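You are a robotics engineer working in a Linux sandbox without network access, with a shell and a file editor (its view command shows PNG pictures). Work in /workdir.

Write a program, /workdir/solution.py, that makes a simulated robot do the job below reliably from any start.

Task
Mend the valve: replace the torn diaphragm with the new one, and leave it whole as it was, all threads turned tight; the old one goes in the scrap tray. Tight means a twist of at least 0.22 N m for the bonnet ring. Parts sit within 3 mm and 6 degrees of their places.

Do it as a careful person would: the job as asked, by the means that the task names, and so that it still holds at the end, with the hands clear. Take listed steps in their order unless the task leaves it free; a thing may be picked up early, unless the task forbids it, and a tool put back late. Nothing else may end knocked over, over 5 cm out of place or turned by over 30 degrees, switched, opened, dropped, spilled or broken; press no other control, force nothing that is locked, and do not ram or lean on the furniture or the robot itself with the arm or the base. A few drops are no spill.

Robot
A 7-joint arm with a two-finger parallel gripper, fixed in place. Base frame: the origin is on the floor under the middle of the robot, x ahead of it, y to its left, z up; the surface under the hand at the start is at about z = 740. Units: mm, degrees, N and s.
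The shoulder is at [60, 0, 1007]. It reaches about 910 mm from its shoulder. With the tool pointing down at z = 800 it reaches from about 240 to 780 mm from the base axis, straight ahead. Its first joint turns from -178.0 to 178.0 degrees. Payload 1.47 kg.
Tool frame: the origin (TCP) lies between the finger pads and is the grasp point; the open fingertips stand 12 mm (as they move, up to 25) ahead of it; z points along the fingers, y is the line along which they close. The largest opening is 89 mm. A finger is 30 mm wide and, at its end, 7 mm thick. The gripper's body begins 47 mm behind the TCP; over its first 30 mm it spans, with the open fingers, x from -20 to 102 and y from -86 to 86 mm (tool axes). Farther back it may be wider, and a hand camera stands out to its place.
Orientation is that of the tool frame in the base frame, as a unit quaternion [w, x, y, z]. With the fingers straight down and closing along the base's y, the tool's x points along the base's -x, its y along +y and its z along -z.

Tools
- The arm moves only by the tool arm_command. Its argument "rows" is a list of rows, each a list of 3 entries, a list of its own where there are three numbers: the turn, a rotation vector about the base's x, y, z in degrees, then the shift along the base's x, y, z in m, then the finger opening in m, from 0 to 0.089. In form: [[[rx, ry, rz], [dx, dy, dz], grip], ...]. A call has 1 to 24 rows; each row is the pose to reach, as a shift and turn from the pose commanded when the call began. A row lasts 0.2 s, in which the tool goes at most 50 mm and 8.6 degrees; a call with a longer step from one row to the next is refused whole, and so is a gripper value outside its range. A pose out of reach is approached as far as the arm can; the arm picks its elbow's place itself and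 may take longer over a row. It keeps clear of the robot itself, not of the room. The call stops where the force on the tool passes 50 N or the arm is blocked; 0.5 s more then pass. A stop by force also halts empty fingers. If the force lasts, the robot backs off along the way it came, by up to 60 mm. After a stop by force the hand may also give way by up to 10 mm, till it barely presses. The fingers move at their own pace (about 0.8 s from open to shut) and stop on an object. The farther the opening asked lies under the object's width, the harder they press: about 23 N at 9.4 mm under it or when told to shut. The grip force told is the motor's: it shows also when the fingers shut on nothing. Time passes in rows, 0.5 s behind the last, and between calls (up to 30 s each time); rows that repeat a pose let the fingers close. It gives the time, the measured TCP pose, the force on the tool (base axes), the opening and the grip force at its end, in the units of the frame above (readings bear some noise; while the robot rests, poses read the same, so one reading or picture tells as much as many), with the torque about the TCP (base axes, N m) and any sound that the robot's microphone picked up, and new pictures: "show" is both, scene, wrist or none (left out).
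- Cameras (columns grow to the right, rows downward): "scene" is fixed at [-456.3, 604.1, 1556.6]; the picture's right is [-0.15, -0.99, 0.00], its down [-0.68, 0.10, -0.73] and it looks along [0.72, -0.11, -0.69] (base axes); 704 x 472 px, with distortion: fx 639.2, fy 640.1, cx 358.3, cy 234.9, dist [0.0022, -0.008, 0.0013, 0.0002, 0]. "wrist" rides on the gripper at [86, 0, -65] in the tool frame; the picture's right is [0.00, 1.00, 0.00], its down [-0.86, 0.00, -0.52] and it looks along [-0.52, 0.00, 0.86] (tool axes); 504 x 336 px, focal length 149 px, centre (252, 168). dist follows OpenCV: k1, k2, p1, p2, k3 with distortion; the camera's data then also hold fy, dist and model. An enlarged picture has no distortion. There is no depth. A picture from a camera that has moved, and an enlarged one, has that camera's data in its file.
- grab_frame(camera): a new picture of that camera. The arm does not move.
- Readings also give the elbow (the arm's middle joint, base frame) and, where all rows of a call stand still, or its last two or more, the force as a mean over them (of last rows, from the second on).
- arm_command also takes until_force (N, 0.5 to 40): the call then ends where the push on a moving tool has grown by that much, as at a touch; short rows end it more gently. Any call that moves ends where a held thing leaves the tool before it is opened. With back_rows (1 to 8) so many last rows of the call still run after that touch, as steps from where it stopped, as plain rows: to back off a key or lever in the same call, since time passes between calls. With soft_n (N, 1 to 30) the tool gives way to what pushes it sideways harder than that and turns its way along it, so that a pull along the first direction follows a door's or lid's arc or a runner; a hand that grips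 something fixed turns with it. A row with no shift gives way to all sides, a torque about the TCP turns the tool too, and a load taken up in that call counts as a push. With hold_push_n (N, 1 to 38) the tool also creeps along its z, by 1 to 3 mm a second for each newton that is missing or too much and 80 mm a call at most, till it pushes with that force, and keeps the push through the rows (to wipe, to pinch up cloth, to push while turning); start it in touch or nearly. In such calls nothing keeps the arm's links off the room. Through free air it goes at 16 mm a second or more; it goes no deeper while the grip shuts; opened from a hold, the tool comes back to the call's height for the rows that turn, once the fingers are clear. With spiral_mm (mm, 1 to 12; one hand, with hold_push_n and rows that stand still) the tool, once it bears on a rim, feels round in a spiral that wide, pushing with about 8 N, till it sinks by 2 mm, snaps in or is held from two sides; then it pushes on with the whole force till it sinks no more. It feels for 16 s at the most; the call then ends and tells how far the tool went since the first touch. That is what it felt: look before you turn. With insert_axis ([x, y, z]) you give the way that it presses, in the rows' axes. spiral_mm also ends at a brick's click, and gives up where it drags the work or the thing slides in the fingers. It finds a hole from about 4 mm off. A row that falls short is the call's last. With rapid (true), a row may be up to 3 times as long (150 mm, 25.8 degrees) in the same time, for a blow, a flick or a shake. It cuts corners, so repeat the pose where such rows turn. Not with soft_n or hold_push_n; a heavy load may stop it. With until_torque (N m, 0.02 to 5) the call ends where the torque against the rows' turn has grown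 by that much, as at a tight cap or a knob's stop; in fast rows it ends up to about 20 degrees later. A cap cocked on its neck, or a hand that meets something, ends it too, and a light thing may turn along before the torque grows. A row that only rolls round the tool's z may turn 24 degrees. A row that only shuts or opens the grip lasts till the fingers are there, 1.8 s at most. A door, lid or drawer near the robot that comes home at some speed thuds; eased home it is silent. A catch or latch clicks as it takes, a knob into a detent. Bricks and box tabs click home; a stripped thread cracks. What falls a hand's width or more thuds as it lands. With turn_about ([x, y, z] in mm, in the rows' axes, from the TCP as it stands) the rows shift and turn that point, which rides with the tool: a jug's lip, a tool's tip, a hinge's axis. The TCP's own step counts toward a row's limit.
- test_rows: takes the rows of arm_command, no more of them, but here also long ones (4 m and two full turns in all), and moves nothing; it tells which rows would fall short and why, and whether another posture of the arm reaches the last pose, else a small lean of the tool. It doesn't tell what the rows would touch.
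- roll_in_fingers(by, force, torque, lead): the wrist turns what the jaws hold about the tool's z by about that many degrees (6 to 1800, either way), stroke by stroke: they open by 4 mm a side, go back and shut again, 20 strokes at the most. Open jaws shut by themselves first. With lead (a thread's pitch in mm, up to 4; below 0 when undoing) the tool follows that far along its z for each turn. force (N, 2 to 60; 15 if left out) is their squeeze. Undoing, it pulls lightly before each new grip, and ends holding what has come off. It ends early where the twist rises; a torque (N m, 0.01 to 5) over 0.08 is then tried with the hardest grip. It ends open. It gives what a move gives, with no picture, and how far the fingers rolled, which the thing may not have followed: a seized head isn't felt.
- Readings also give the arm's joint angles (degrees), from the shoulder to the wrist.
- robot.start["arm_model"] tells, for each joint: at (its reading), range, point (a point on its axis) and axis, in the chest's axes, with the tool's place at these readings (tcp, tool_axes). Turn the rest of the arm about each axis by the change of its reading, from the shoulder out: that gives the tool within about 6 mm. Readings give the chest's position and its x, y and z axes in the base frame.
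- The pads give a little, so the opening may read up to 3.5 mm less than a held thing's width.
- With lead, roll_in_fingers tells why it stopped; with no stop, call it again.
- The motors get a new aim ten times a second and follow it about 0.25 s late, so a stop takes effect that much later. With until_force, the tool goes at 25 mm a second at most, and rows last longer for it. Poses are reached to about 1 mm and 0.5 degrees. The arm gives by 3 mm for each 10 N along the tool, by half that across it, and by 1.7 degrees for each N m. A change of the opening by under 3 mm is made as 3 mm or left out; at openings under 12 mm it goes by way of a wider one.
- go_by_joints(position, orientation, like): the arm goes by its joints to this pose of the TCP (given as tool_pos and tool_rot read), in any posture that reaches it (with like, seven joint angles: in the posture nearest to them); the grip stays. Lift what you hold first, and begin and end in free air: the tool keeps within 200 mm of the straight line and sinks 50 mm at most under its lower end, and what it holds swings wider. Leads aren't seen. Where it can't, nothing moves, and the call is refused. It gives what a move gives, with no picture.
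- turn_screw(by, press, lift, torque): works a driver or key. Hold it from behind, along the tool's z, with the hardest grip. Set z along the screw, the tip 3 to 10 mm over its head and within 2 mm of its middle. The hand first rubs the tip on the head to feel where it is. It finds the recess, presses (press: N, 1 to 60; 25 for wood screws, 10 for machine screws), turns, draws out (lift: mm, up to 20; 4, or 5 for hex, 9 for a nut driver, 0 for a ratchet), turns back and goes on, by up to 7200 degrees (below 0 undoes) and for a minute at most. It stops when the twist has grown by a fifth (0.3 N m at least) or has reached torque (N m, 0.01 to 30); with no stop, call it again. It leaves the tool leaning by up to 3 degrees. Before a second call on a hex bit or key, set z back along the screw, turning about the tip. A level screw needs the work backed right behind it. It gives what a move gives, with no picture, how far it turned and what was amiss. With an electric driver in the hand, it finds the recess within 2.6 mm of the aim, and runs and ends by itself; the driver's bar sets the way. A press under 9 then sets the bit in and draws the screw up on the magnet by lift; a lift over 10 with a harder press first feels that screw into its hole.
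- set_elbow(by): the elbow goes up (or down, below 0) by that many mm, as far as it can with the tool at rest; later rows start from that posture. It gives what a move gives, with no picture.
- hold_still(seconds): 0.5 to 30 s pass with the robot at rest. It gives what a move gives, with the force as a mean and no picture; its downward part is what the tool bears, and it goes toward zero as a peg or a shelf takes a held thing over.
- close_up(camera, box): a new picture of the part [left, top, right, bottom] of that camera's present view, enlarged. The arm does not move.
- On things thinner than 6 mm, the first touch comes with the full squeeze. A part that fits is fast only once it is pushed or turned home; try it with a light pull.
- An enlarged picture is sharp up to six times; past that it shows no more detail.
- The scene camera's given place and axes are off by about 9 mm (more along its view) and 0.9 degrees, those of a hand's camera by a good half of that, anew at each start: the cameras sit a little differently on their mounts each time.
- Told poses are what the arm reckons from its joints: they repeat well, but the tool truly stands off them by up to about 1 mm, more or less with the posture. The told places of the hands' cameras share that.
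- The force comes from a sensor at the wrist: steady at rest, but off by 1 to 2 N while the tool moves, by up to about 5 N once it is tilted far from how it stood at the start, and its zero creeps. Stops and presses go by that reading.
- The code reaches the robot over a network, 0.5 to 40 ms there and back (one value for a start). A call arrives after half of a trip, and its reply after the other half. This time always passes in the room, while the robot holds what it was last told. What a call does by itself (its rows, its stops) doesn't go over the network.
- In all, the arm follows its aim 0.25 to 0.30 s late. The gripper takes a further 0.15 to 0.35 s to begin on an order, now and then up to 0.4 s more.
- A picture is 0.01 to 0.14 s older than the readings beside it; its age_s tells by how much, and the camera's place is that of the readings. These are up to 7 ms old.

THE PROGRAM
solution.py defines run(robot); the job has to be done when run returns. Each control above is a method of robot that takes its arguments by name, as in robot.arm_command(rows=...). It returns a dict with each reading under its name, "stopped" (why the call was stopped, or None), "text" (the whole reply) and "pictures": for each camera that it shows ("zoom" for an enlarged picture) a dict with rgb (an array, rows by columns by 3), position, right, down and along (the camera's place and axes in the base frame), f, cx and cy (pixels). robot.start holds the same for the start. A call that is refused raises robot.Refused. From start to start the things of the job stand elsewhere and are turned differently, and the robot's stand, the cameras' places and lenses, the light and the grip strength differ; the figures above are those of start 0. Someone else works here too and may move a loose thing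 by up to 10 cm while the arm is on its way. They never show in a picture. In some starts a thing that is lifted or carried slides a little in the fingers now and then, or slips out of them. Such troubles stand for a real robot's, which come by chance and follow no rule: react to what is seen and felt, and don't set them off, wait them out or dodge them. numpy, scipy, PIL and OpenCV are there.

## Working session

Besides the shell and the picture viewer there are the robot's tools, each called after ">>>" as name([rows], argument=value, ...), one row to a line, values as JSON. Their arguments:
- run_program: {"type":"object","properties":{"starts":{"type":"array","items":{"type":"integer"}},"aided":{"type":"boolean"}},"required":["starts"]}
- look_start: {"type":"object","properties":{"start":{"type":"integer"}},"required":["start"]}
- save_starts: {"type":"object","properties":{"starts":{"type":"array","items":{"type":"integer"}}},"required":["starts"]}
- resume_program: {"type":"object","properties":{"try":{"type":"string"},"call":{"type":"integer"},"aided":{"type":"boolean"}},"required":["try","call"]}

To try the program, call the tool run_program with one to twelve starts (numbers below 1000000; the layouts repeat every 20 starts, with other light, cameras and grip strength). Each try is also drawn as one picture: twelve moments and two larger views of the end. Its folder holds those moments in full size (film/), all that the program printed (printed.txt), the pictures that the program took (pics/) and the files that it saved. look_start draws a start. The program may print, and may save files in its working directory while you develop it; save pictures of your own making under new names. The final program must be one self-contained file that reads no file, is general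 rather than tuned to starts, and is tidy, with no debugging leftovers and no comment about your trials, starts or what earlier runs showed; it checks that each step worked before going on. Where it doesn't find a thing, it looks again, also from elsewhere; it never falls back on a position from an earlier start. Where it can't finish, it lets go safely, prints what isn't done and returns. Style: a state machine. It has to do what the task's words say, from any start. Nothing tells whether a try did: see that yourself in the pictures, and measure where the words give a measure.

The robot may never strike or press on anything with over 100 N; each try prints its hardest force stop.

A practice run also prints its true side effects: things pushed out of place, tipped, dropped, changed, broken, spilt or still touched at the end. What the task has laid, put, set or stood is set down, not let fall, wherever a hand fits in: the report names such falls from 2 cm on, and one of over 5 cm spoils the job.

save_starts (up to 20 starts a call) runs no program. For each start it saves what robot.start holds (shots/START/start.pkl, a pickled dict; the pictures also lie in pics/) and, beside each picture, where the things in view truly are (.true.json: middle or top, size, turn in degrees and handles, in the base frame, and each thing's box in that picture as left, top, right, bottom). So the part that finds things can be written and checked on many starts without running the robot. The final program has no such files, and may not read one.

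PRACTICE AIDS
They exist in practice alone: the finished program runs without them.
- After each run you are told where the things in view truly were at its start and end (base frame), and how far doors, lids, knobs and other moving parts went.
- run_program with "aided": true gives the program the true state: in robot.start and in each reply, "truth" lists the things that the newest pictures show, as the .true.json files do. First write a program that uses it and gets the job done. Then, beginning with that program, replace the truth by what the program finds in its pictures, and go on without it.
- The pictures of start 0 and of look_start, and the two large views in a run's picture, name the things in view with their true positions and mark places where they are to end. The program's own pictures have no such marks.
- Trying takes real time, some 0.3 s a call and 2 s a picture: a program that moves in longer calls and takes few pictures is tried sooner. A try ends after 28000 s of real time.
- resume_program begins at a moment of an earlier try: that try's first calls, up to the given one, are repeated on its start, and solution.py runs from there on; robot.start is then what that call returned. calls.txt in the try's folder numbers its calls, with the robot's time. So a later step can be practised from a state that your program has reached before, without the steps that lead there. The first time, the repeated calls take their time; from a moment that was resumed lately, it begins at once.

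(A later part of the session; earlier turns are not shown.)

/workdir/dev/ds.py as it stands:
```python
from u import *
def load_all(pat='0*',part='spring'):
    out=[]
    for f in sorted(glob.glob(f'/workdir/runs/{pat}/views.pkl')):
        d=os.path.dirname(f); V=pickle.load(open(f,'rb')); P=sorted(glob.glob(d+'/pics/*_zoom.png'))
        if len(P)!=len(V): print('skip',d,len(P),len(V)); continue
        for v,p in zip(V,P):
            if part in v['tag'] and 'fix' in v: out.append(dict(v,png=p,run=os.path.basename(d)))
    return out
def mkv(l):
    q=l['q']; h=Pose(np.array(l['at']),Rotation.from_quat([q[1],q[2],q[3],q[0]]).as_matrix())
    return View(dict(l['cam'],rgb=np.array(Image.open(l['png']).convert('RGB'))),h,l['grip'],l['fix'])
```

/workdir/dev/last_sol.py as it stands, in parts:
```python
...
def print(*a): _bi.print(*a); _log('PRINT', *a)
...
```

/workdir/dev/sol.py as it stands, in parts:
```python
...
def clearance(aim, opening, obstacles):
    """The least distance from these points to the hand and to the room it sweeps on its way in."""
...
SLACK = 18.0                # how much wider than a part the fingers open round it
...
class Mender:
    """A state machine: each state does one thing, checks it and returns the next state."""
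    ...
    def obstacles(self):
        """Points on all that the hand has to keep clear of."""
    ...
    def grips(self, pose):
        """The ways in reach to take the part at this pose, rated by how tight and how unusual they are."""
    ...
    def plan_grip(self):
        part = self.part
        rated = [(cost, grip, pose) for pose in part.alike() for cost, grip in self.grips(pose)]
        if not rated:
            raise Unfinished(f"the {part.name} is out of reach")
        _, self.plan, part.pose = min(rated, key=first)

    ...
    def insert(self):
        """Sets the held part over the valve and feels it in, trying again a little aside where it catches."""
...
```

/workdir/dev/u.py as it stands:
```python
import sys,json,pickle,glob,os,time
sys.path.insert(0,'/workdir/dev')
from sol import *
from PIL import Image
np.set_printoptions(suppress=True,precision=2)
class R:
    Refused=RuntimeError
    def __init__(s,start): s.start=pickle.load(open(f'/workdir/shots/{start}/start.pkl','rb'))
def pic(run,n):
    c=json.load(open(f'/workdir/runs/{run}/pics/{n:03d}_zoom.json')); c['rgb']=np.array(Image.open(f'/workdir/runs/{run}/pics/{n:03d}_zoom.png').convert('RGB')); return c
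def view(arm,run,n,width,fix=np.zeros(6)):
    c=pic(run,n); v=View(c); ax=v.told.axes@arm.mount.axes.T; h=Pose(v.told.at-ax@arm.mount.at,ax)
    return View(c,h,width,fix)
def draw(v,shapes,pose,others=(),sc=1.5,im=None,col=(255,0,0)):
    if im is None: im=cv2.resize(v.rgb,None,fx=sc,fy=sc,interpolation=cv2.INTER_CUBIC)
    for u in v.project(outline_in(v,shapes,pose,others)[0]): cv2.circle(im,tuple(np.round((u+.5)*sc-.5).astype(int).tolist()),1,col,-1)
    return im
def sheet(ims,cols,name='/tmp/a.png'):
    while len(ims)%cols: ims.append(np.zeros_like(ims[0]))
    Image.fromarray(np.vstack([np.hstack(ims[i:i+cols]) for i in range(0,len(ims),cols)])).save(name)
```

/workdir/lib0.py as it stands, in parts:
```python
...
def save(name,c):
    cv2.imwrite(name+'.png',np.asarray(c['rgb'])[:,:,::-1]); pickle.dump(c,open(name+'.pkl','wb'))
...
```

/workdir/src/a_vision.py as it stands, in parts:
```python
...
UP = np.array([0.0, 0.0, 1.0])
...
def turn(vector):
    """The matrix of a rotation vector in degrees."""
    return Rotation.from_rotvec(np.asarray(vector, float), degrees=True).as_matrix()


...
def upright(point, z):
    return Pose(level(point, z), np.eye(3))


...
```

```bash
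cd /workdir; grep -H SABOT runs/031*/trace.txt | cut -c6-120; for s in 112; do echo == $s; awk '/SABOT/{f=1} f' runs/031_start$s/trace.txt | cut -c1-210 | head -70; done; python3 - <<'E'
from PIL import Image
import glob
ims=[Image.open(f'/workdir/runs/031_start{s}/film.png').crop((0,600,1280,1000)) for s in (100,112,114,119)]
S=Image.new('RGB',(1280,1600))
for i,im in enumerate(ims): S.paste(im,(0,400*i))
S.save('/tmp/a.png')
E
```

```text
031_start100/trace.txt:SABOTAGE ('support ring', 'table') from valve [ -75. -131.   61.]
031_start100/trace.txt:SABOTAGE ('support ring', 'valve') from valve [-50. -87.  61.]
031_start103/trace.txt:SABOTAGE ('spring', 'valve') from valve [-123.  133.   72.]
031_start112/trace.txt:SABOTAGE ('spring', 'table') from valve [-6. 23. 72.]
031_start113/trace.txt:SABOTAGE ('bonnet ring', 'table') from valve [-18. -11.  78.]
031_start114/trace.txt:SABOTAGE ('bonnet ring', 'table') from valve [-15.  -0.  79.]
031_start115/trace.txt:SABOTAGE ('bonnet', 'table') from valve [-38. -36.  64.]
031_start116/trace.txt:SABOTAGE ('bonnet', 'table') from valve [-26. -32.  65.]
031_start116/trace.txt:SABOTAGE ('torn diaphragm', 'tray') from valve [ -31. -271.   65.]
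031_start116/trace.txt:SABOTAGE ('bonnet ring', 'valve') from valve [-29.  -9.  79.]
031_start117/trace.txt:SABOTAGE ('bonnet', 'table') from valve [-92. -86.  64.]
031_start117/trace.txt:SABOTAGE ('spring', 'table') from valve [-79. 124.  72.]
031_start118/trace.txt:SABOTAGE ('support ring', 'table') from valve [-50. 194.  61.]
031_start118/trace.txt:SABOTAGE ('torn diaphragm', 'tray') from valve [ -12. -110.   63.]
031_start118/trace.txt:SABOTAGE ('new diaphragm', 'valve') from valve [62. -1. 65.]
031_start119/trace.txt:SABOTAGE ('bonnet', 'table') from valve [-77. -72.  63.]
031_start119/trace.txt:SABOTAGE ('torn diaphragm', 'tray') from valve [ -12. -110.   64.]
031_start121/trace.txt:SABOTAGE ('support ring', 'valve') from valve [ -1. 205.  61.]
031_start122/trace.txt:SABOTAGE ('bonnet', 'table') from valve [-89. -84.  64.]
031_start122/trace.txt:SABOTAGE ('torn diaphragm', 'tray') from valve [ -21. -193.   65.]
== 112
SABOTAGE ('spring', 'table') from valve [-6. 23. 72.]
  85 t205 arm_ 3x[0.0, 0.0, 0.0]  at[163.9, 550.4, 883.7] F[0.3, -0.2, 0.2] T[0.04, 0.05, 0.0] g28.3/0 J[22, 3, -2, -114]   
  86 t206 arm_ 3x[0.0, 0.0, 0.0]  at[163.9, 550.4, 883.7] F[0.0, 0.0, 0.4] T[0.0, 0.01, 0.0] g4.7/0 J[22, 3, -2, -114]   
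PRINT park: SIM slip spring
STATE recover spring -> table tries 1 call 86
  87 t208 hold  {'seconds': 1.0} at[163.9, 550.4, 883.7] F[0.5, 0.1, 0.4] T[-0.01, 0.07, 0.01] g4.7/0 J[22, 3, -2, -114]   
  88 t210 arm_ 3x[0.0, 0.0, 0.0]  at[163.9, 550.4, 883.7] F[0.0, 0.2, 0.3] T[-0.03, 0.01, 0.0] g36.9/0 J[22, 3, -2, -114]   
  89 t210 arm_ 1x[0.0, 0.0, 0.0]  at[163.9, 550.4, 883.7] F[0.4, 0.1, 0.4] T[-0.02, 0.06, 0.0] g36.9/0 J[22, 3, -2, -114]   
STATE search spring -> table tries 1 call 89
  90 t212 arm_ 3x[20.3, -12.5, -19.7]  at[184.8, 538.2, 863.7] F[0.3, -0.2, 0.0] T[0.01, 0.05, 0.02] g36.9/0 J[22, 3, -1, -117]   
  91 look
   see_in_valve q 0.32 at [181.7 542.3 812.2] tilt 18.8 TRUE [109.0, 517.0, 753.0] tilt 180 yaw 143.0 cpu 4.7
  92 t217 arm_ 2x[-4.0, -4.0, 0.3]  at[180.7, 534.2, 863.7] F[0.3, -0.1, 0.2] T[0.02, 0.05, 0.02] g36.9/0 J[21, 3, -1, -117]   
  93 t220 arm_ 12x[0.0, 0.2, 0.3]  at[180.6, 533.8, 864.2] F[0.4, 0.1, 0.0] T[-0.02, 0.07, 0.01] g36.9/0 J[21, -7, 4, -50]   
  94 t221 arm_ 2x[3.6, 4.1, -0.2]  at[184.1, 538.2, 864.4] F[0.3, 0.0, -0.2] T[0.0, 0.06, 0.0] g36.9/0 J[22, -7, 3, -50]   
  95 look
   see_in_valve q 0.22 at [184.4 538.7 807. ] tilt 0.0 TRUE [109.0, 517.0, 753.0] tilt 180 yaw 143.0 cpu 4.5
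  96 t228 arm_ 2x[-3.6, -3.6, 0.0]  at[180.1, 534.4, 864.3] F[0.1, -0.3, 0.1] T[0.05, 0.03, 0.01] g88.9/0 J[21, -7, 4, -50]   
  97 t231 arm_ 14x[0.6, -0.0, 135.7]  at[181.1, 534.4, 999.6] F[0.2, 0.1, 0.1] T[-0.03, 0.04, 0.01] g88.9/0 J[14, 3, -1, -137]   
  98 t232 arm_ 2x[17.3, 17.6, 0.4]  at[198.3, 552.2, 999.7] F[0.4, 0.6, 0.1] T[-0.08, 0.07, 0.01] g88.9/0 J[19, 3, -2, -138]   
  99 look
  100 look
  101 look
  102 look
  103 t234 arm_ 6x[10.3, 3.7, -135.7]  at[208.9, 555.5, 864.1] F[0.2, 0.0, -0.1] T[0.0, 0.05, 0.01] g88.9/0 J[26, -1, 1, -120]   
  104 look
   see_resting q 0.26 at [204.8 549.8 760.9] tilt 89.0 TRUE [109.0, 517.0, 753.0] tilt 180 yaw 143.0 cpu 11.3
  105 t247 arm_ 6x[-110.0, -67.7, -0.1]  at[98.3, 487.6, 864.2] F[0.1, 0.1, -0.1] T[-0.02, 0.03, -0.01] g88.9/0 J[11, 4, -1, -109]   
  106 look
   see_resting q 0.46 at [109.3 517.7 740. ] tilt 0.0 TRUE [109.0, 517.0, 753.0] tilt 180 yaw 143.0 cpu 6.3
  107 t255 arm_ 3x[30.4, -38.4, -0.2]  at[128.7, 450.0, 864.0] F[-0.4, 0.0, 0.0] T[-0.01, -0.04, 0.01] g88.9/0 J[5, 3, 0, -113]   
  108 look
   see_resting none TRUE [109.0, 517.0, 753.0] tilt 180 yaw 143.0 cpu 6.1
  109 t263 arm_ 5x[66.6, -58.7, 0.0]  at[195.8, 390.8, 864.2] F[0.3, 0.0, 0.0] T[0.0, 0.06, 0.0] g88.9/0 J[-2, -2, 0, -124]   
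  110 look
   see_resting none TRUE [109.0, 517.0, 753.0] tilt 180 yaw 143.0 cpu 5.8
  111 t270 arm_ 7x[-31.4, 159.4, -0.2]  at[164.1, 549.9, 863.8] F[0.3, 0.0, 0.1] T[-0.01, 0.06, 0.01] g88.9/0 J[23, -1, 0, -116]   
  112 look
   see_resting q 0.15 at [142.  521.3 752. ] tilt 0.0 TRUE [109.0, 517.0, 753.0] tilt 180 yaw 143.0 cpu 11.3
STATE locate spring -> table tries 2 call 112
  113 t284 arm_ 7x[-54.8, -32.2, 0.2]  at[109.3, 518.4, 864.5] F[0.2, -0.2, 0.2] T[0.03, 0.05, 0.01] g36.4/0 J[16, 8, -3, -148]   
  114 look
   see_resting q 0.45 at [109.2 517.8 740. ] tilt 0.0 TRUE [109.0, 517.0, 753.0] tilt 180 yaw 143.0 cpu 3.0
  115 t289 arm_ 3x[-0.1, -0.6, -49.5]  at[109.5, 517.8, 813.9] F[0.2, -0.2, 0.0] T[0.01, 0.03, 0.01] g36.4/0 J[22, 5, -3, -148]   
  116 look
   see_resting q 0.41 at [109.8 518.  740. ] tilt 0.0 TRUE [109.0, 517.0, 753.0] tilt 180 yaw 143.0 cpu 1.2
STATE grip spring -> table tries 2 call 116
  117 t292 arm_ 4x[0.3, 0.2, -28.9] {'until_force': 4} at[109.5, 517.6, 785.6] F[0.3, -0.1, 0.4] T[0.01, 0.05, 0.0] g36.9/0 J[25, 6, -4, -148]  stopped in row 4: the force on the tool changed by as much as was 
PRINT grip: stopped in row 4: the force on the tool changed by as much as was asked; the commanded pose now lies on the row's line, as far along as the tool got
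STATE recover spring -> table tries 3 call 117
  118 t294 hold  {'seconds': 1.0} at[109.5, 517.6, 785.7] F[0.0, 0.4, 0.1] T[-0.07, 0.01, 0.0] g36.9/0 J[25, 6, -4, -148]   
  119 t295 arm_ 3x[0.0, 0.0, 0.0]  at[109.5, 517.6, 785.7] F[0.2, 0.4, 0.0] T[-0.06, 0.05, 0.0] g36.9/0 J[25, 6, -4, -148]   
  120 t296 arm_ 4x[0.0, 0.0, 78.3]  at[109.3, 517.0, 863.9] F[-0.1, 0.1, -0.2] T[-0.02, -0.01, 0.01] g36.4/0 J[16, 8, -3, -148]   
STATE locate spring -> table tries 3 call 120
  121 look
   see_resting q 0.44 at [109.1 517.8 740. ] tilt 0.0 TRUE [109.0, 517.0, 753.0] tilt 180 yaw 143.0 cpu 2.7
  122 t301 arm_ 3x[-0.2, 0.8, -48.9]  at[109.0, 518.3, 814.7] F[0.1, 0.0, 0.0] T[0.0, 0.03, 0.01] g36.4/0 J[22, 8, -4, -147]   
  123 look
   see_resting q 0.40 at [108.1 516.7 740. ] tilt 0.0 TRUE [109.0, 517.0, 753.0] tilt 180 yaw 143.0 cpu 1.0
STATE grip spring -> table tries 3 call 123
  124 t304 arm_ 4x[-0.9, -1.6, -29.7] {'until_force': 4} at[108.7, 516.5, 785.8] F[-0.2, -0.2, 0.8] T[-0.01, 0.0, 0.0] g36.9/0 J[24, 6, -4, -147]  stopped in row 4: the force on the tool changed by as much as w
PRINT grip: stopped in row 4: the force on the tool changed by as much as was asked; the commanded pose now lies on the row's line, as far along as the tool got
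STATE recover spring -> table tries 4 call 124
  125 t306 hold  {'seconds': 1.0} at[108.7, 516.6, 785.8] F[0.0, 0.2, 0.4] T[-0.03, 0.01, 0.0] g36.9/0 J[24, 6, -4, -147]   
  126 t307 arm_ 3x[0.0, 0.0, 0.0]  at[108.7, 516.6, 785.8] F[-0.1, 0.2, 0.1] T[-0.04, 0.0, 0.0] g36.9/0 J[24, 6, -4, -147]   
  127 t308 arm_ 4x[0.0, 0.0, 78.2]  at[108.5, 515.8, 863.7] F[0.2, -0.1, -0.2] T[0.01, 0.05, -0.01] g36.4/0 J[16, 8, -3, -148]   
STATE locate spring -> table tries 4 call 127
  128 look
   see_resting q 0.43 at [109.1 517.9 740. ] tilt 0.0 TRUE [109.0, 517.0, 753.0] tilt 180 yaw 143.0 cpu 2.8
  129 t313 arm_ 3x[0.6, 2.1, -48.7]  at[109.4, 517.8, 814.4] F[-0.2, 0.1, -0.1] T[-0.02, -0.01, 0.0] g36.4/0 J[22, 8, -4, -147]   
```

View /tmp/a.png

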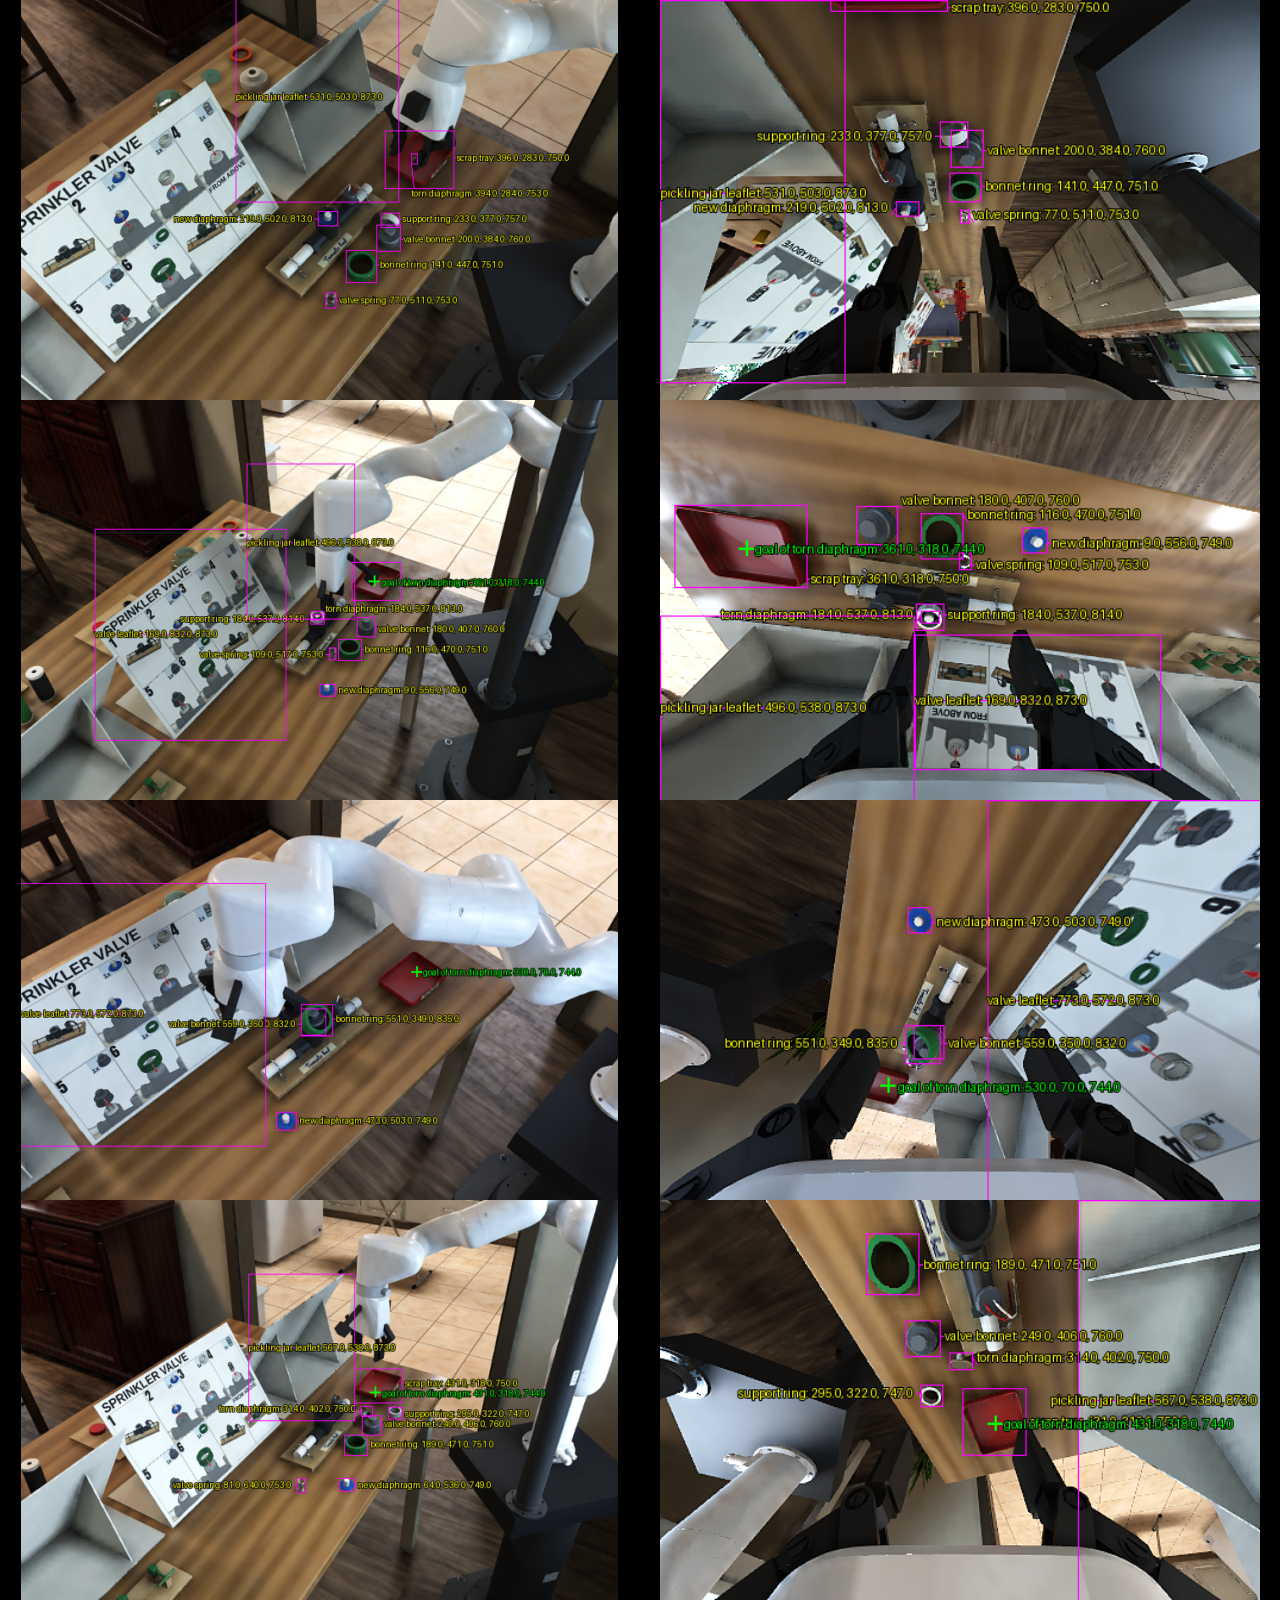

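```bash
cd /workdir; for s in 100 114 119; do echo == $s; awk '/SABOT/{n++} n>=(("'$s'"=="114")?1:2)' runs/031_start$s/trace.txt | grep -E "see_|PRINT|STATE grip|until_force" | cut -c1-175 | head -22; done; grep -l "held thing left" runs/*/trace.txt runs/*/printed.txt; grep -H -B3 -A3 "held thing left" runs/031_start100/trace.txt | cut -c1-220 | head -20
```

```text
== 100
PRINT insert: SIM slip support ring
   see_resting none TRUE [255.0, 378.0, 757.0] tilt 90 yaw -141.0 cpu 1.4
   see_resting q 0.74 at [248.2 382.7 758.1] tilt 90.7 TRUE [255.0, 378.0, 757.0] tilt 90 yaw -141.0 cpu 2.7
   see_resting q 0.74 at [259.4 370.  758.2] tilt 90.0 TRUE [255.0, 378.0, 757.0] tilt 90 yaw -141.0 cpu 3.5
   see_resting q 0.75 at [259.2 370.4 757.7] tilt 89.8 TRUE [255.0, 378.0, 757.0] tilt 90 yaw -141.0 cpu 1.3
STATE grip support ring -> valve tries 2 call 274
  275 t470 arm_ 6x[-0.6, 0.1, -41.8] {'until_force': 4} at[267.6, 360.0, 780.1] F[-0.3, 0.5, 0.7] T[-0.13, -0.08, 0.02] g53.6/0 J[10, 8, 41, 69]   
  277 t472 arm_ 1x[0.0, 0.0, -3.3] {'until_force': 4} at[267.7, 360.8, 775.8] F[-0.5, 0.6, 0.8] T[-0.14, -0.09, 0.03] g53.6/0 J[10, 8, 42, 68]   
  279 t475 arm_ 3x[0.0, 0.0, 30.0] {'until_force': 30} at[267.4, 360.6, 790.0] F[-1.0, 0.0, 0.9] T[-0.12, -0.06, 0.03] g21.7/0 J[8, 7, 40, 71]  stopped in row 2: the held thin
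PRINT lift: the support ring has left the fingers
   see_resting none TRUE [252.0, 378.0, 757.0] tilt 90 yaw -126.0 cpu 1.6
   see_resting q 0.67 at [244.8 381.1 758. ] tilt 91.1 TRUE [252.0, 378.0, 757.0] tilt 90 yaw -126.0 cpu 2.8
   see_resting q 0.74 at [258.3 371.6 758.2] tilt 89.9 TRUE [252.0, 378.0, 757.0] tilt 90 yaw -126.0 cpu 4.1
   see_resting q 0.75 at [258.4 371.9 757.8] tilt 89.8 TRUE [252.0, 378.0, 757.0] tilt 90 yaw -126.0 cpu 1.3
STATE grip support ring -> valve tries 4 call 300
  301 t518 arm_ 6x[0.3, 1.0, -40.9] {'until_force': 4} at[269.0, 364.2, 779.4] F[-0.5, 0.5, 0.5] T[-0.11, -0.09, 0.03] g53.6/0 J[13, 17, 31, 63]   
  303 t520 arm_ 1x[0.0, 0.0, -3.6] {'until_force': 4} at[269.0, 364.5, 779.5] F[-0.9, 0.5, 1.5] T[-0.1, -0.09, 0.03] g53.6/0 J[12, 13, 32, 62]  stopped in row 1: the force on 
  305 t523 arm_ 3x[0.0, 0.0, 30.0] {'until_force': 38} at[268.6, 364.3, 795.2] F[-0.6, 0.4, 0.3] T[-0.1, -0.1, 0.02] g17.7/0 J[10, 13, 31, 63]  stopped in row 2: the held thin
PRINT lift: the support ring has left the fingers
   see_resting none TRUE [250.0, 383.0, 757.0] tilt 90 yaw -136.0 cpu 1.4
   see_resting q 0.77 at [242.8 387.8 758.2] tilt 90.7 TRUE [250.0, 383.0, 757.0] tilt 90 yaw -136.0 cpu 2.9
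   see_resting q 0.72 at [255.1 375.4 758.1] tilt 89.9 TRUE [250.0, 383.0, 757.0] tilt 90 yaw -136.0 cpu 3.9
== 114
PRINT park: SIM slip bonnet ring
   see_in_valve q 0.45 at [553.6 343.6 811.9] tilt 18.1 TRUE [551.0, 349.0, 835.0] tilt 34 yaw -149.0 cpu 1.3
   see_in_valve q 0.33 at [554.1 344.5 815.1] tilt 20.3 TRUE [551.0, 349.0, 835.0] tilt 34 yaw -149.0 cpu 1.4
   see_resting q 0.01 at [607.9 336.6 780.9] tilt 88.4 TRUE [551.0, 349.0, 835.0] tilt 34 yaw -149.0 cpu 2.8
   see_resting none TRUE [551.0, 349.0, 835.0] tilt 34 yaw -149.0 cpu 2.7
   see_resting none TRUE [551.0, 349.0, 835.0] tilt 34 yaw -149.0 cpu 2.9
   see_resting q 0.17 at [564.  285.6 752. ] tilt 0.0 TRUE [551.0, 349.0, 835.0] tilt 34 yaw -149.0 cpu 1.4
   see_resting q 0.06 at [518.5 366.8 768.9] tilt 90.8 TRUE [551.0, 349.0, 835.0] tilt 34 yaw -149.0 cpu 2.8
PRINT search: the arm fell short of its aim
   see_resting q 0.01 at [588.4 360.3 768.9] tilt 89.6 TRUE [551.0, 349.0, 835.0] tilt 34 yaw -149.0 cpu 2.7
   see_resting q 0.14 at [570.7 322.7 768.9] tilt 91.1 TRUE [551.0, 349.0, 835.0] tilt 34 yaw -149.0 cpu 2.7
   see_resting q 0.12 at [561.9 291.  752. ] tilt 0.0 TRUE [551.0, 349.0, 835.0] tilt 34 yaw -149.0 cpu 2.7
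   see_resting q 0.17 at [563.7 285.6 752. ] tilt 0.0 TRUE [551.0, 349.0, 835.0] tilt 34 yaw -149.0 cpu 1.3
   see_resting q 0.20 at [536.3 368.9 780.9] tilt 90.0 TRUE [551.0, 349.0, 835.0] tilt 34 yaw -149.0 cpu 2.9
PRINT search: the arm fell short of its aim
   see_resting q 0.01 at [603.9 344.3 768.9] tilt 88.4 TRUE [551.0, 349.0, 835.0] tilt 34 yaw -149.0 cpu 3.0
   see_resting none TRUE [551.0, 349.0, 835.0] tilt 34 yaw -149.0 cpu 2.5
   see_resting q 0.11 at [561.8 290.8 752. ] tilt 0.0 TRUE [551.0, 349.0, 835.0] tilt 34 yaw -149.0 cpu 2.7
   see_resting q 0.16 at [564.2 285.3 752. ] tilt 0.0 TRUE [551.0, 349.0, 835.0] tilt 34 yaw -149.0 cpu 1.3
   see_resting q 0.09 at [519.  366.9 768.9] tilt 91.4 TRUE [551.0, 349.0, 835.0] tilt 34 yaw -149.0 cpu 2.6
PRINT search: the arm fell short of its aim
   see_resting none TRUE [551.0, 349.0, 835.0] tilt 34 yaw -149.0 cpu 2.7
== 119
PRINT discard: SIM slip torn diaphragm
   see_resting q 0.59 at [316.1 394.7 755.4] tilt 127.3 TRUE [314.0, 402.0, 750.0] tilt 129 yaw -134.0 cpu 2.4
   see_resting none TRUE [314.0, 402.0, 750.0] tilt 129 yaw -134.0 cpu 1.3
   see_resting q 0.37 at [328.9 471.3 770. ] tilt 178.5 TRUE [314.0, 402.0, 750.0] tilt 129 yaw -134.0 cpu 2.5
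   see_resting q 0.52 at [316.5 395.4 755.5] tilt 130.2 TRUE [314.0, 402.0, 750.0] tilt 129 yaw -134.0 cpu 3.4
   see_resting q 0.40 at [316.7 395.6 755.6] tilt 129.6 TRUE [314.0, 402.0, 750.0] tilt 129 yaw -134.0 cpu 1.3
STATE grip torn diaphragm -> tray tries 2 call 176
  178 t330 arm_ 6x[0.6, 0.2, -40.5] {'until_force': 4} at[313.6, 404.8, 776.1] F[0.2, -0.8, 3.4] T[0.04, -0.08, -0.01] g51.1/1 J[20, -8, 5, -61]   
  183 t335 arm_ 1x[0.0, 0.0, -4.9] {'until_force': 4} at[313.2, 404.7, 776.0] F[-0.5, -0.4, 1.8] T[-0.03, -0.05, -0.02] g50.8/0 J[20, -7, 5, -61]  stopped in row 1: the force 
PRINT grip: the fingers met something beside the torn diaphragm
   see_resting q 0.50 at [316.8 395.4 755.5] tilt 130.2 TRUE [314.0, 402.0, 750.0] tilt 129 yaw -134.0 cpu 3.5
   see_resting q 0.43 at [316.7 395.4 755.6] tilt 129.8 TRUE [314.0, 402.0, 750.0] tilt 129 yaw -134.0 cpu 1.4
STATE grip torn diaphragm -> tray tries 3 call 191
  193 t349 arm_ 6x[-0.1, -0.1, -40.1] {'until_force': 4} at[312.9, 404.2, 776.2] F[-0.4, 0.2, 0.9] T[-0.07, 0.03, 0.0] g50.8/0 J[19, -5, 4, -60]  stopped in row 6: the force o
PRINT grip: stopped in row 6: the force on the tool changed by as much as was asked; the commanded pose now lies on the row's line, as far along as the tool got
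   see_resting q 0.49 at [316.7 395.2 755.5] tilt 130.0 TRUE [314.0, 402.0, 750.0] tilt 129 yaw -134.0 cpu 3.3
   see_resting q 0.40 at [316.7 395.6 755.6] tilt 129.5 TRUE [314.0, 402.0, 750.0] tilt 129 yaw -134.0 cpu 1.4
STATE grip torn diaphragm -> tray tries 4 call 201
  203 t362 arm_ 6x[-0.8, -0.8, -40.2] {'until_force': 4} at[312.7, 402.7, 776.3] F[-0.2, 0.7, 0.8] T[-0.13, 0.04, -0.01] g50.8/0 J[19, -3, 2, -60]  stopped in row 6: the force
PRINT grip: stopped in row 6: the force on the tool changed by as much as was asked; the commanded pose now lies on the row's line, as far along as the tool got
   see_resting q 0.50 at [316.5 395.3 755.5] tilt 130.3 TRUE [314.0, 402.0, 750.0] tilt 129 yaw -134.0 cpu 3.1
   see_resting q 0.42 at [316.7 395.6 755.6] tilt 129.6 TRUE [314.0, 402.0, 750.0] tilt 129 yaw -134.0 cpu 1.2
runs/013_start19/trace.txt
runs/031_start100/trace.txt
runs/029_start102/printed.txt
runs/031_start100/printed.txt
runs/031_start100/trace.txt-  183 t325 arm_ 3x[0.0, 0.0, 30.0] {'until_force': 20} at[139.2, 674.7, 804.7] F[-0.2, 0.1, 0.0] T[-0.03, -0.03, 0.01] g10.8/23 J[53, 12, -10, -136]   
runs/031_start100/trace.txt-STATE insert new diaphragm -> valve tries 0 call 183
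runs/031_start100/trace.txt-  184 t326 arm_ 4x[0.0, 0.0, 71.8]  at[139.5, 674.9, 876.8] F[-0.2, 0.3, 0.1] T[-0.05, -0.03, 0.01] g10.8/23 J[49, 13, -11, -136]   
runs/031_start100/trace.txt:  185 t328 arm_ 4x[-50.2, -49.1, -0.3]  at[89.2, 625.6, 875.9] F[-0.4, 0.2, 0.1] T[-0.05, -0.05, 0.01] g0.0/19 J[36, 13, -8, -132]  stopped in row 4: the held thing left the tool; the commande
runs/031_start100/trace.txt:PRINT insert: stopped in row 4: the held thing left the tool; the commanded pose is now the measured one
runs/031_start100/trace.txt-STATE recover new diaphragm -> valve tries 1 call 185
runs/031_start100/trace.txt-  186 t330 hold  {'seconds': 1.0} at[89.4, 625.6, 875.8] F[-0.2, 0.0, 0.2] T[-0.02, -0.03, 0.01] g0.0/19 J[36, 13, -8, -132]   
runs/031_start100/trace.txt-  187 t331 arm_ 3x[0.0, 0.0, 0.0]  at[89.4, 625.6, 875.8] F[-0.1, 0.2, 0.0] T[-0.04, -0.01, 0.0] g28.9/0 J[36, 13, -8, -132]   
--
runs/031_start100/trace.txt-  277 t472 arm_ 1x[0.0, 0.0, -3.3] {'until_force': 4} at[267.7, 360.8, 775.8] F[-0.5, 0.6, 0.8] T[-0.14, -0.09, 0.03] g53.6/0 J[10, 8, 42, 68]   
runs/031_start100/trace.txt-  278 t474 arm_ 3x[0.0, 0.0, 0.0]  at[268.1, 360.7, 779.0] F[-0.5, -0.9, 5.8] T[-0.11, -0.01, 0.04] g32.5/23 J[10, 8, 41, 69]   
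runs/031_start100/trace.txt-STATE lift support ring -> valve tries 2 call 278
runs/031_start100/trace.txt:  279 t475 arm_ 3x[0.0, 0.0, 30.0] {'until_force': 30} at[267.4, 360.6, 790.0] F[-1.0, 0.0, 0.9] T[-0.12, -0.06, 0.03] g21.7/0 J[8, 7, 40, 71]  stopped in row 2: the held thing left the tool; 
runs/031_start100/trace.txt-PRINT lift: the support ring has left the fingers
runs/031_start100/trace.txt-STATE recover support ring -> valve tries 3 call 279
runs/031_start100/trace.txt-  280 t476 hold  {'seconds': 1.0} at[267.3, 360.5, 790.1] F[-0.5, 0.4, 0.6] T[-0.13, -0.04, 0.04] g21.7/0 J[8, 7, 40, 71]   
--
runs/031_start100/trace.txt-  303 t520 arm_ 1x[0.0, 0.0, -3.6] {'until_force': 4} at[269.0, 364.5, 779.5] F[-0.9, 0.5, 1.5] T[-0.1, -0.09, 0.03] g53.6/0 J[12, 13, 32, 62]  stopped in row 1: the force on the tool changed 
runs/031_start100/trace.txt-  304 t522 arm_ 3x[0.0, 0.0, 0.0]  at[270.7, 364.9, 781.6] F[1.1, -0.1, 4.7] T[-0.07, -0.06, 0.02] g31.5/20 J[12, 13, 32, 62]   
runs/031_start100/trace.txt-STATE lift support ring -> valve tries 4 call 304
```

```bash
cd /workdir; cat > /tmp/t.py <<'E'
import sys; sys.path.insert(0,'/workdir/dev')
from ds import *
m=Mender(R(100)); m.valve=np.array([184,537,812.]); m.frame=turn(UP*45); m.yaw=195; m.steps=m.steps[2:]
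m.ring.pose=upright([116,470],740); m.bonnet.pose=upright([180,407],740); m.new.pose=upright([9,556],740)
for p in (m.support,m.torn): p.pose,p.in_valve=upright(m.valve,p.seat),True
m.spring.pose=upright([109.5,517.6],740)
ob=m.obstacles()
for c,g in sorted(m.grips(m.spring.pose),key=first)[:8]: print(round(c,1),g.aim, round(clearance(g.aim,g.width+SLACK,ob),1))
m.plan_grip(); a=m.plan.aim; print(((m.valve-a.at)@a.axes))
ims=[]
for run,k in (('031_start112','spring'),('031_start100','support ring'),('031_start119','torn'),('031_start114','ring')):
    D=[l for l in load_all(run,k) if l['tag'].startswith('locate') or run[-1]=='4' and l['tag'].startswith('search')]
    for l in (D[:2] if run[-1]=='4' else D[-3:-1]) if run[-1]!='0' else D[6:8]: ims.append(mkv(l).rgb); print(run,l['n'],[ (n,t['centre'],t['tilt']) for n,t in l['truth'].items() if k in n])
sheet(ims,3)
E
python3 /tmp/t.py
```

```text
22.2 Aim(at=array([109.5 , 517.6 , 781.99]), yaw=np.float64(234.53720641152273), lean=0.0) -1.6
23.3 Aim(at=array([109.5 , 517.6 , 781.99]), yaw=np.float64(224.53720641152273), lean=0.0) -2.0
24.0 Aim(at=array([109.5 , 517.6 , 781.99]), yaw=np.float64(144.53720641152273), lean=0.0) -2.0
24.7 Aim(at=array([108.21, 515.79, 782.39]), yaw=np.float64(234.53720641152273), lean=-5.0) -1.6
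25.1 Aim(at=array([107.94, 519.18, 782.39]), yaw=np.float64(134.53720641152273), lean=-5.0) -1.5
25.5 Aim(at=array([109.5 , 517.6 , 781.99]), yaw=np.float64(54.53720641152272), lean=0.0) -1.6
25.7 Aim(at=array([106.4 , 520.76, 782.6 ]), yaw=np.float64(134.53720641152273), lean=-10.0) -0.9
25.8 Aim(at=array([109.5 , 517.6 , 781.99]), yaw=np.float64(244.53720641152273), lean=0.0) -2.6
[-59.02 -49.42 -30.01]
031_start112 189 [('valve spring', [109.0, 517.0, 753.0], 180)]
031_start112 196 [('valve spring', [109.0, 517.0, 753.0], 180)]
031_start100 274 [('support ring', [255.0, 378.0, 757.0], 90)]
031_start100 298 [('support ring', [252.0, 378.0, 757.0], 90)]
031_start119 305 [('torn diaphragm', [314.0, 402.0, 750.0], 129)]
031_start119 307 [('torn diaphragm', [314.0, 402.0, 750.0], 129)]
031_start114 30 [('bonnet ring', [560.0, 350.0, 811.0], 0)]
031_start114 58 [('bonnet ring', [551.0, 349.0, 835.0], 34)]
```

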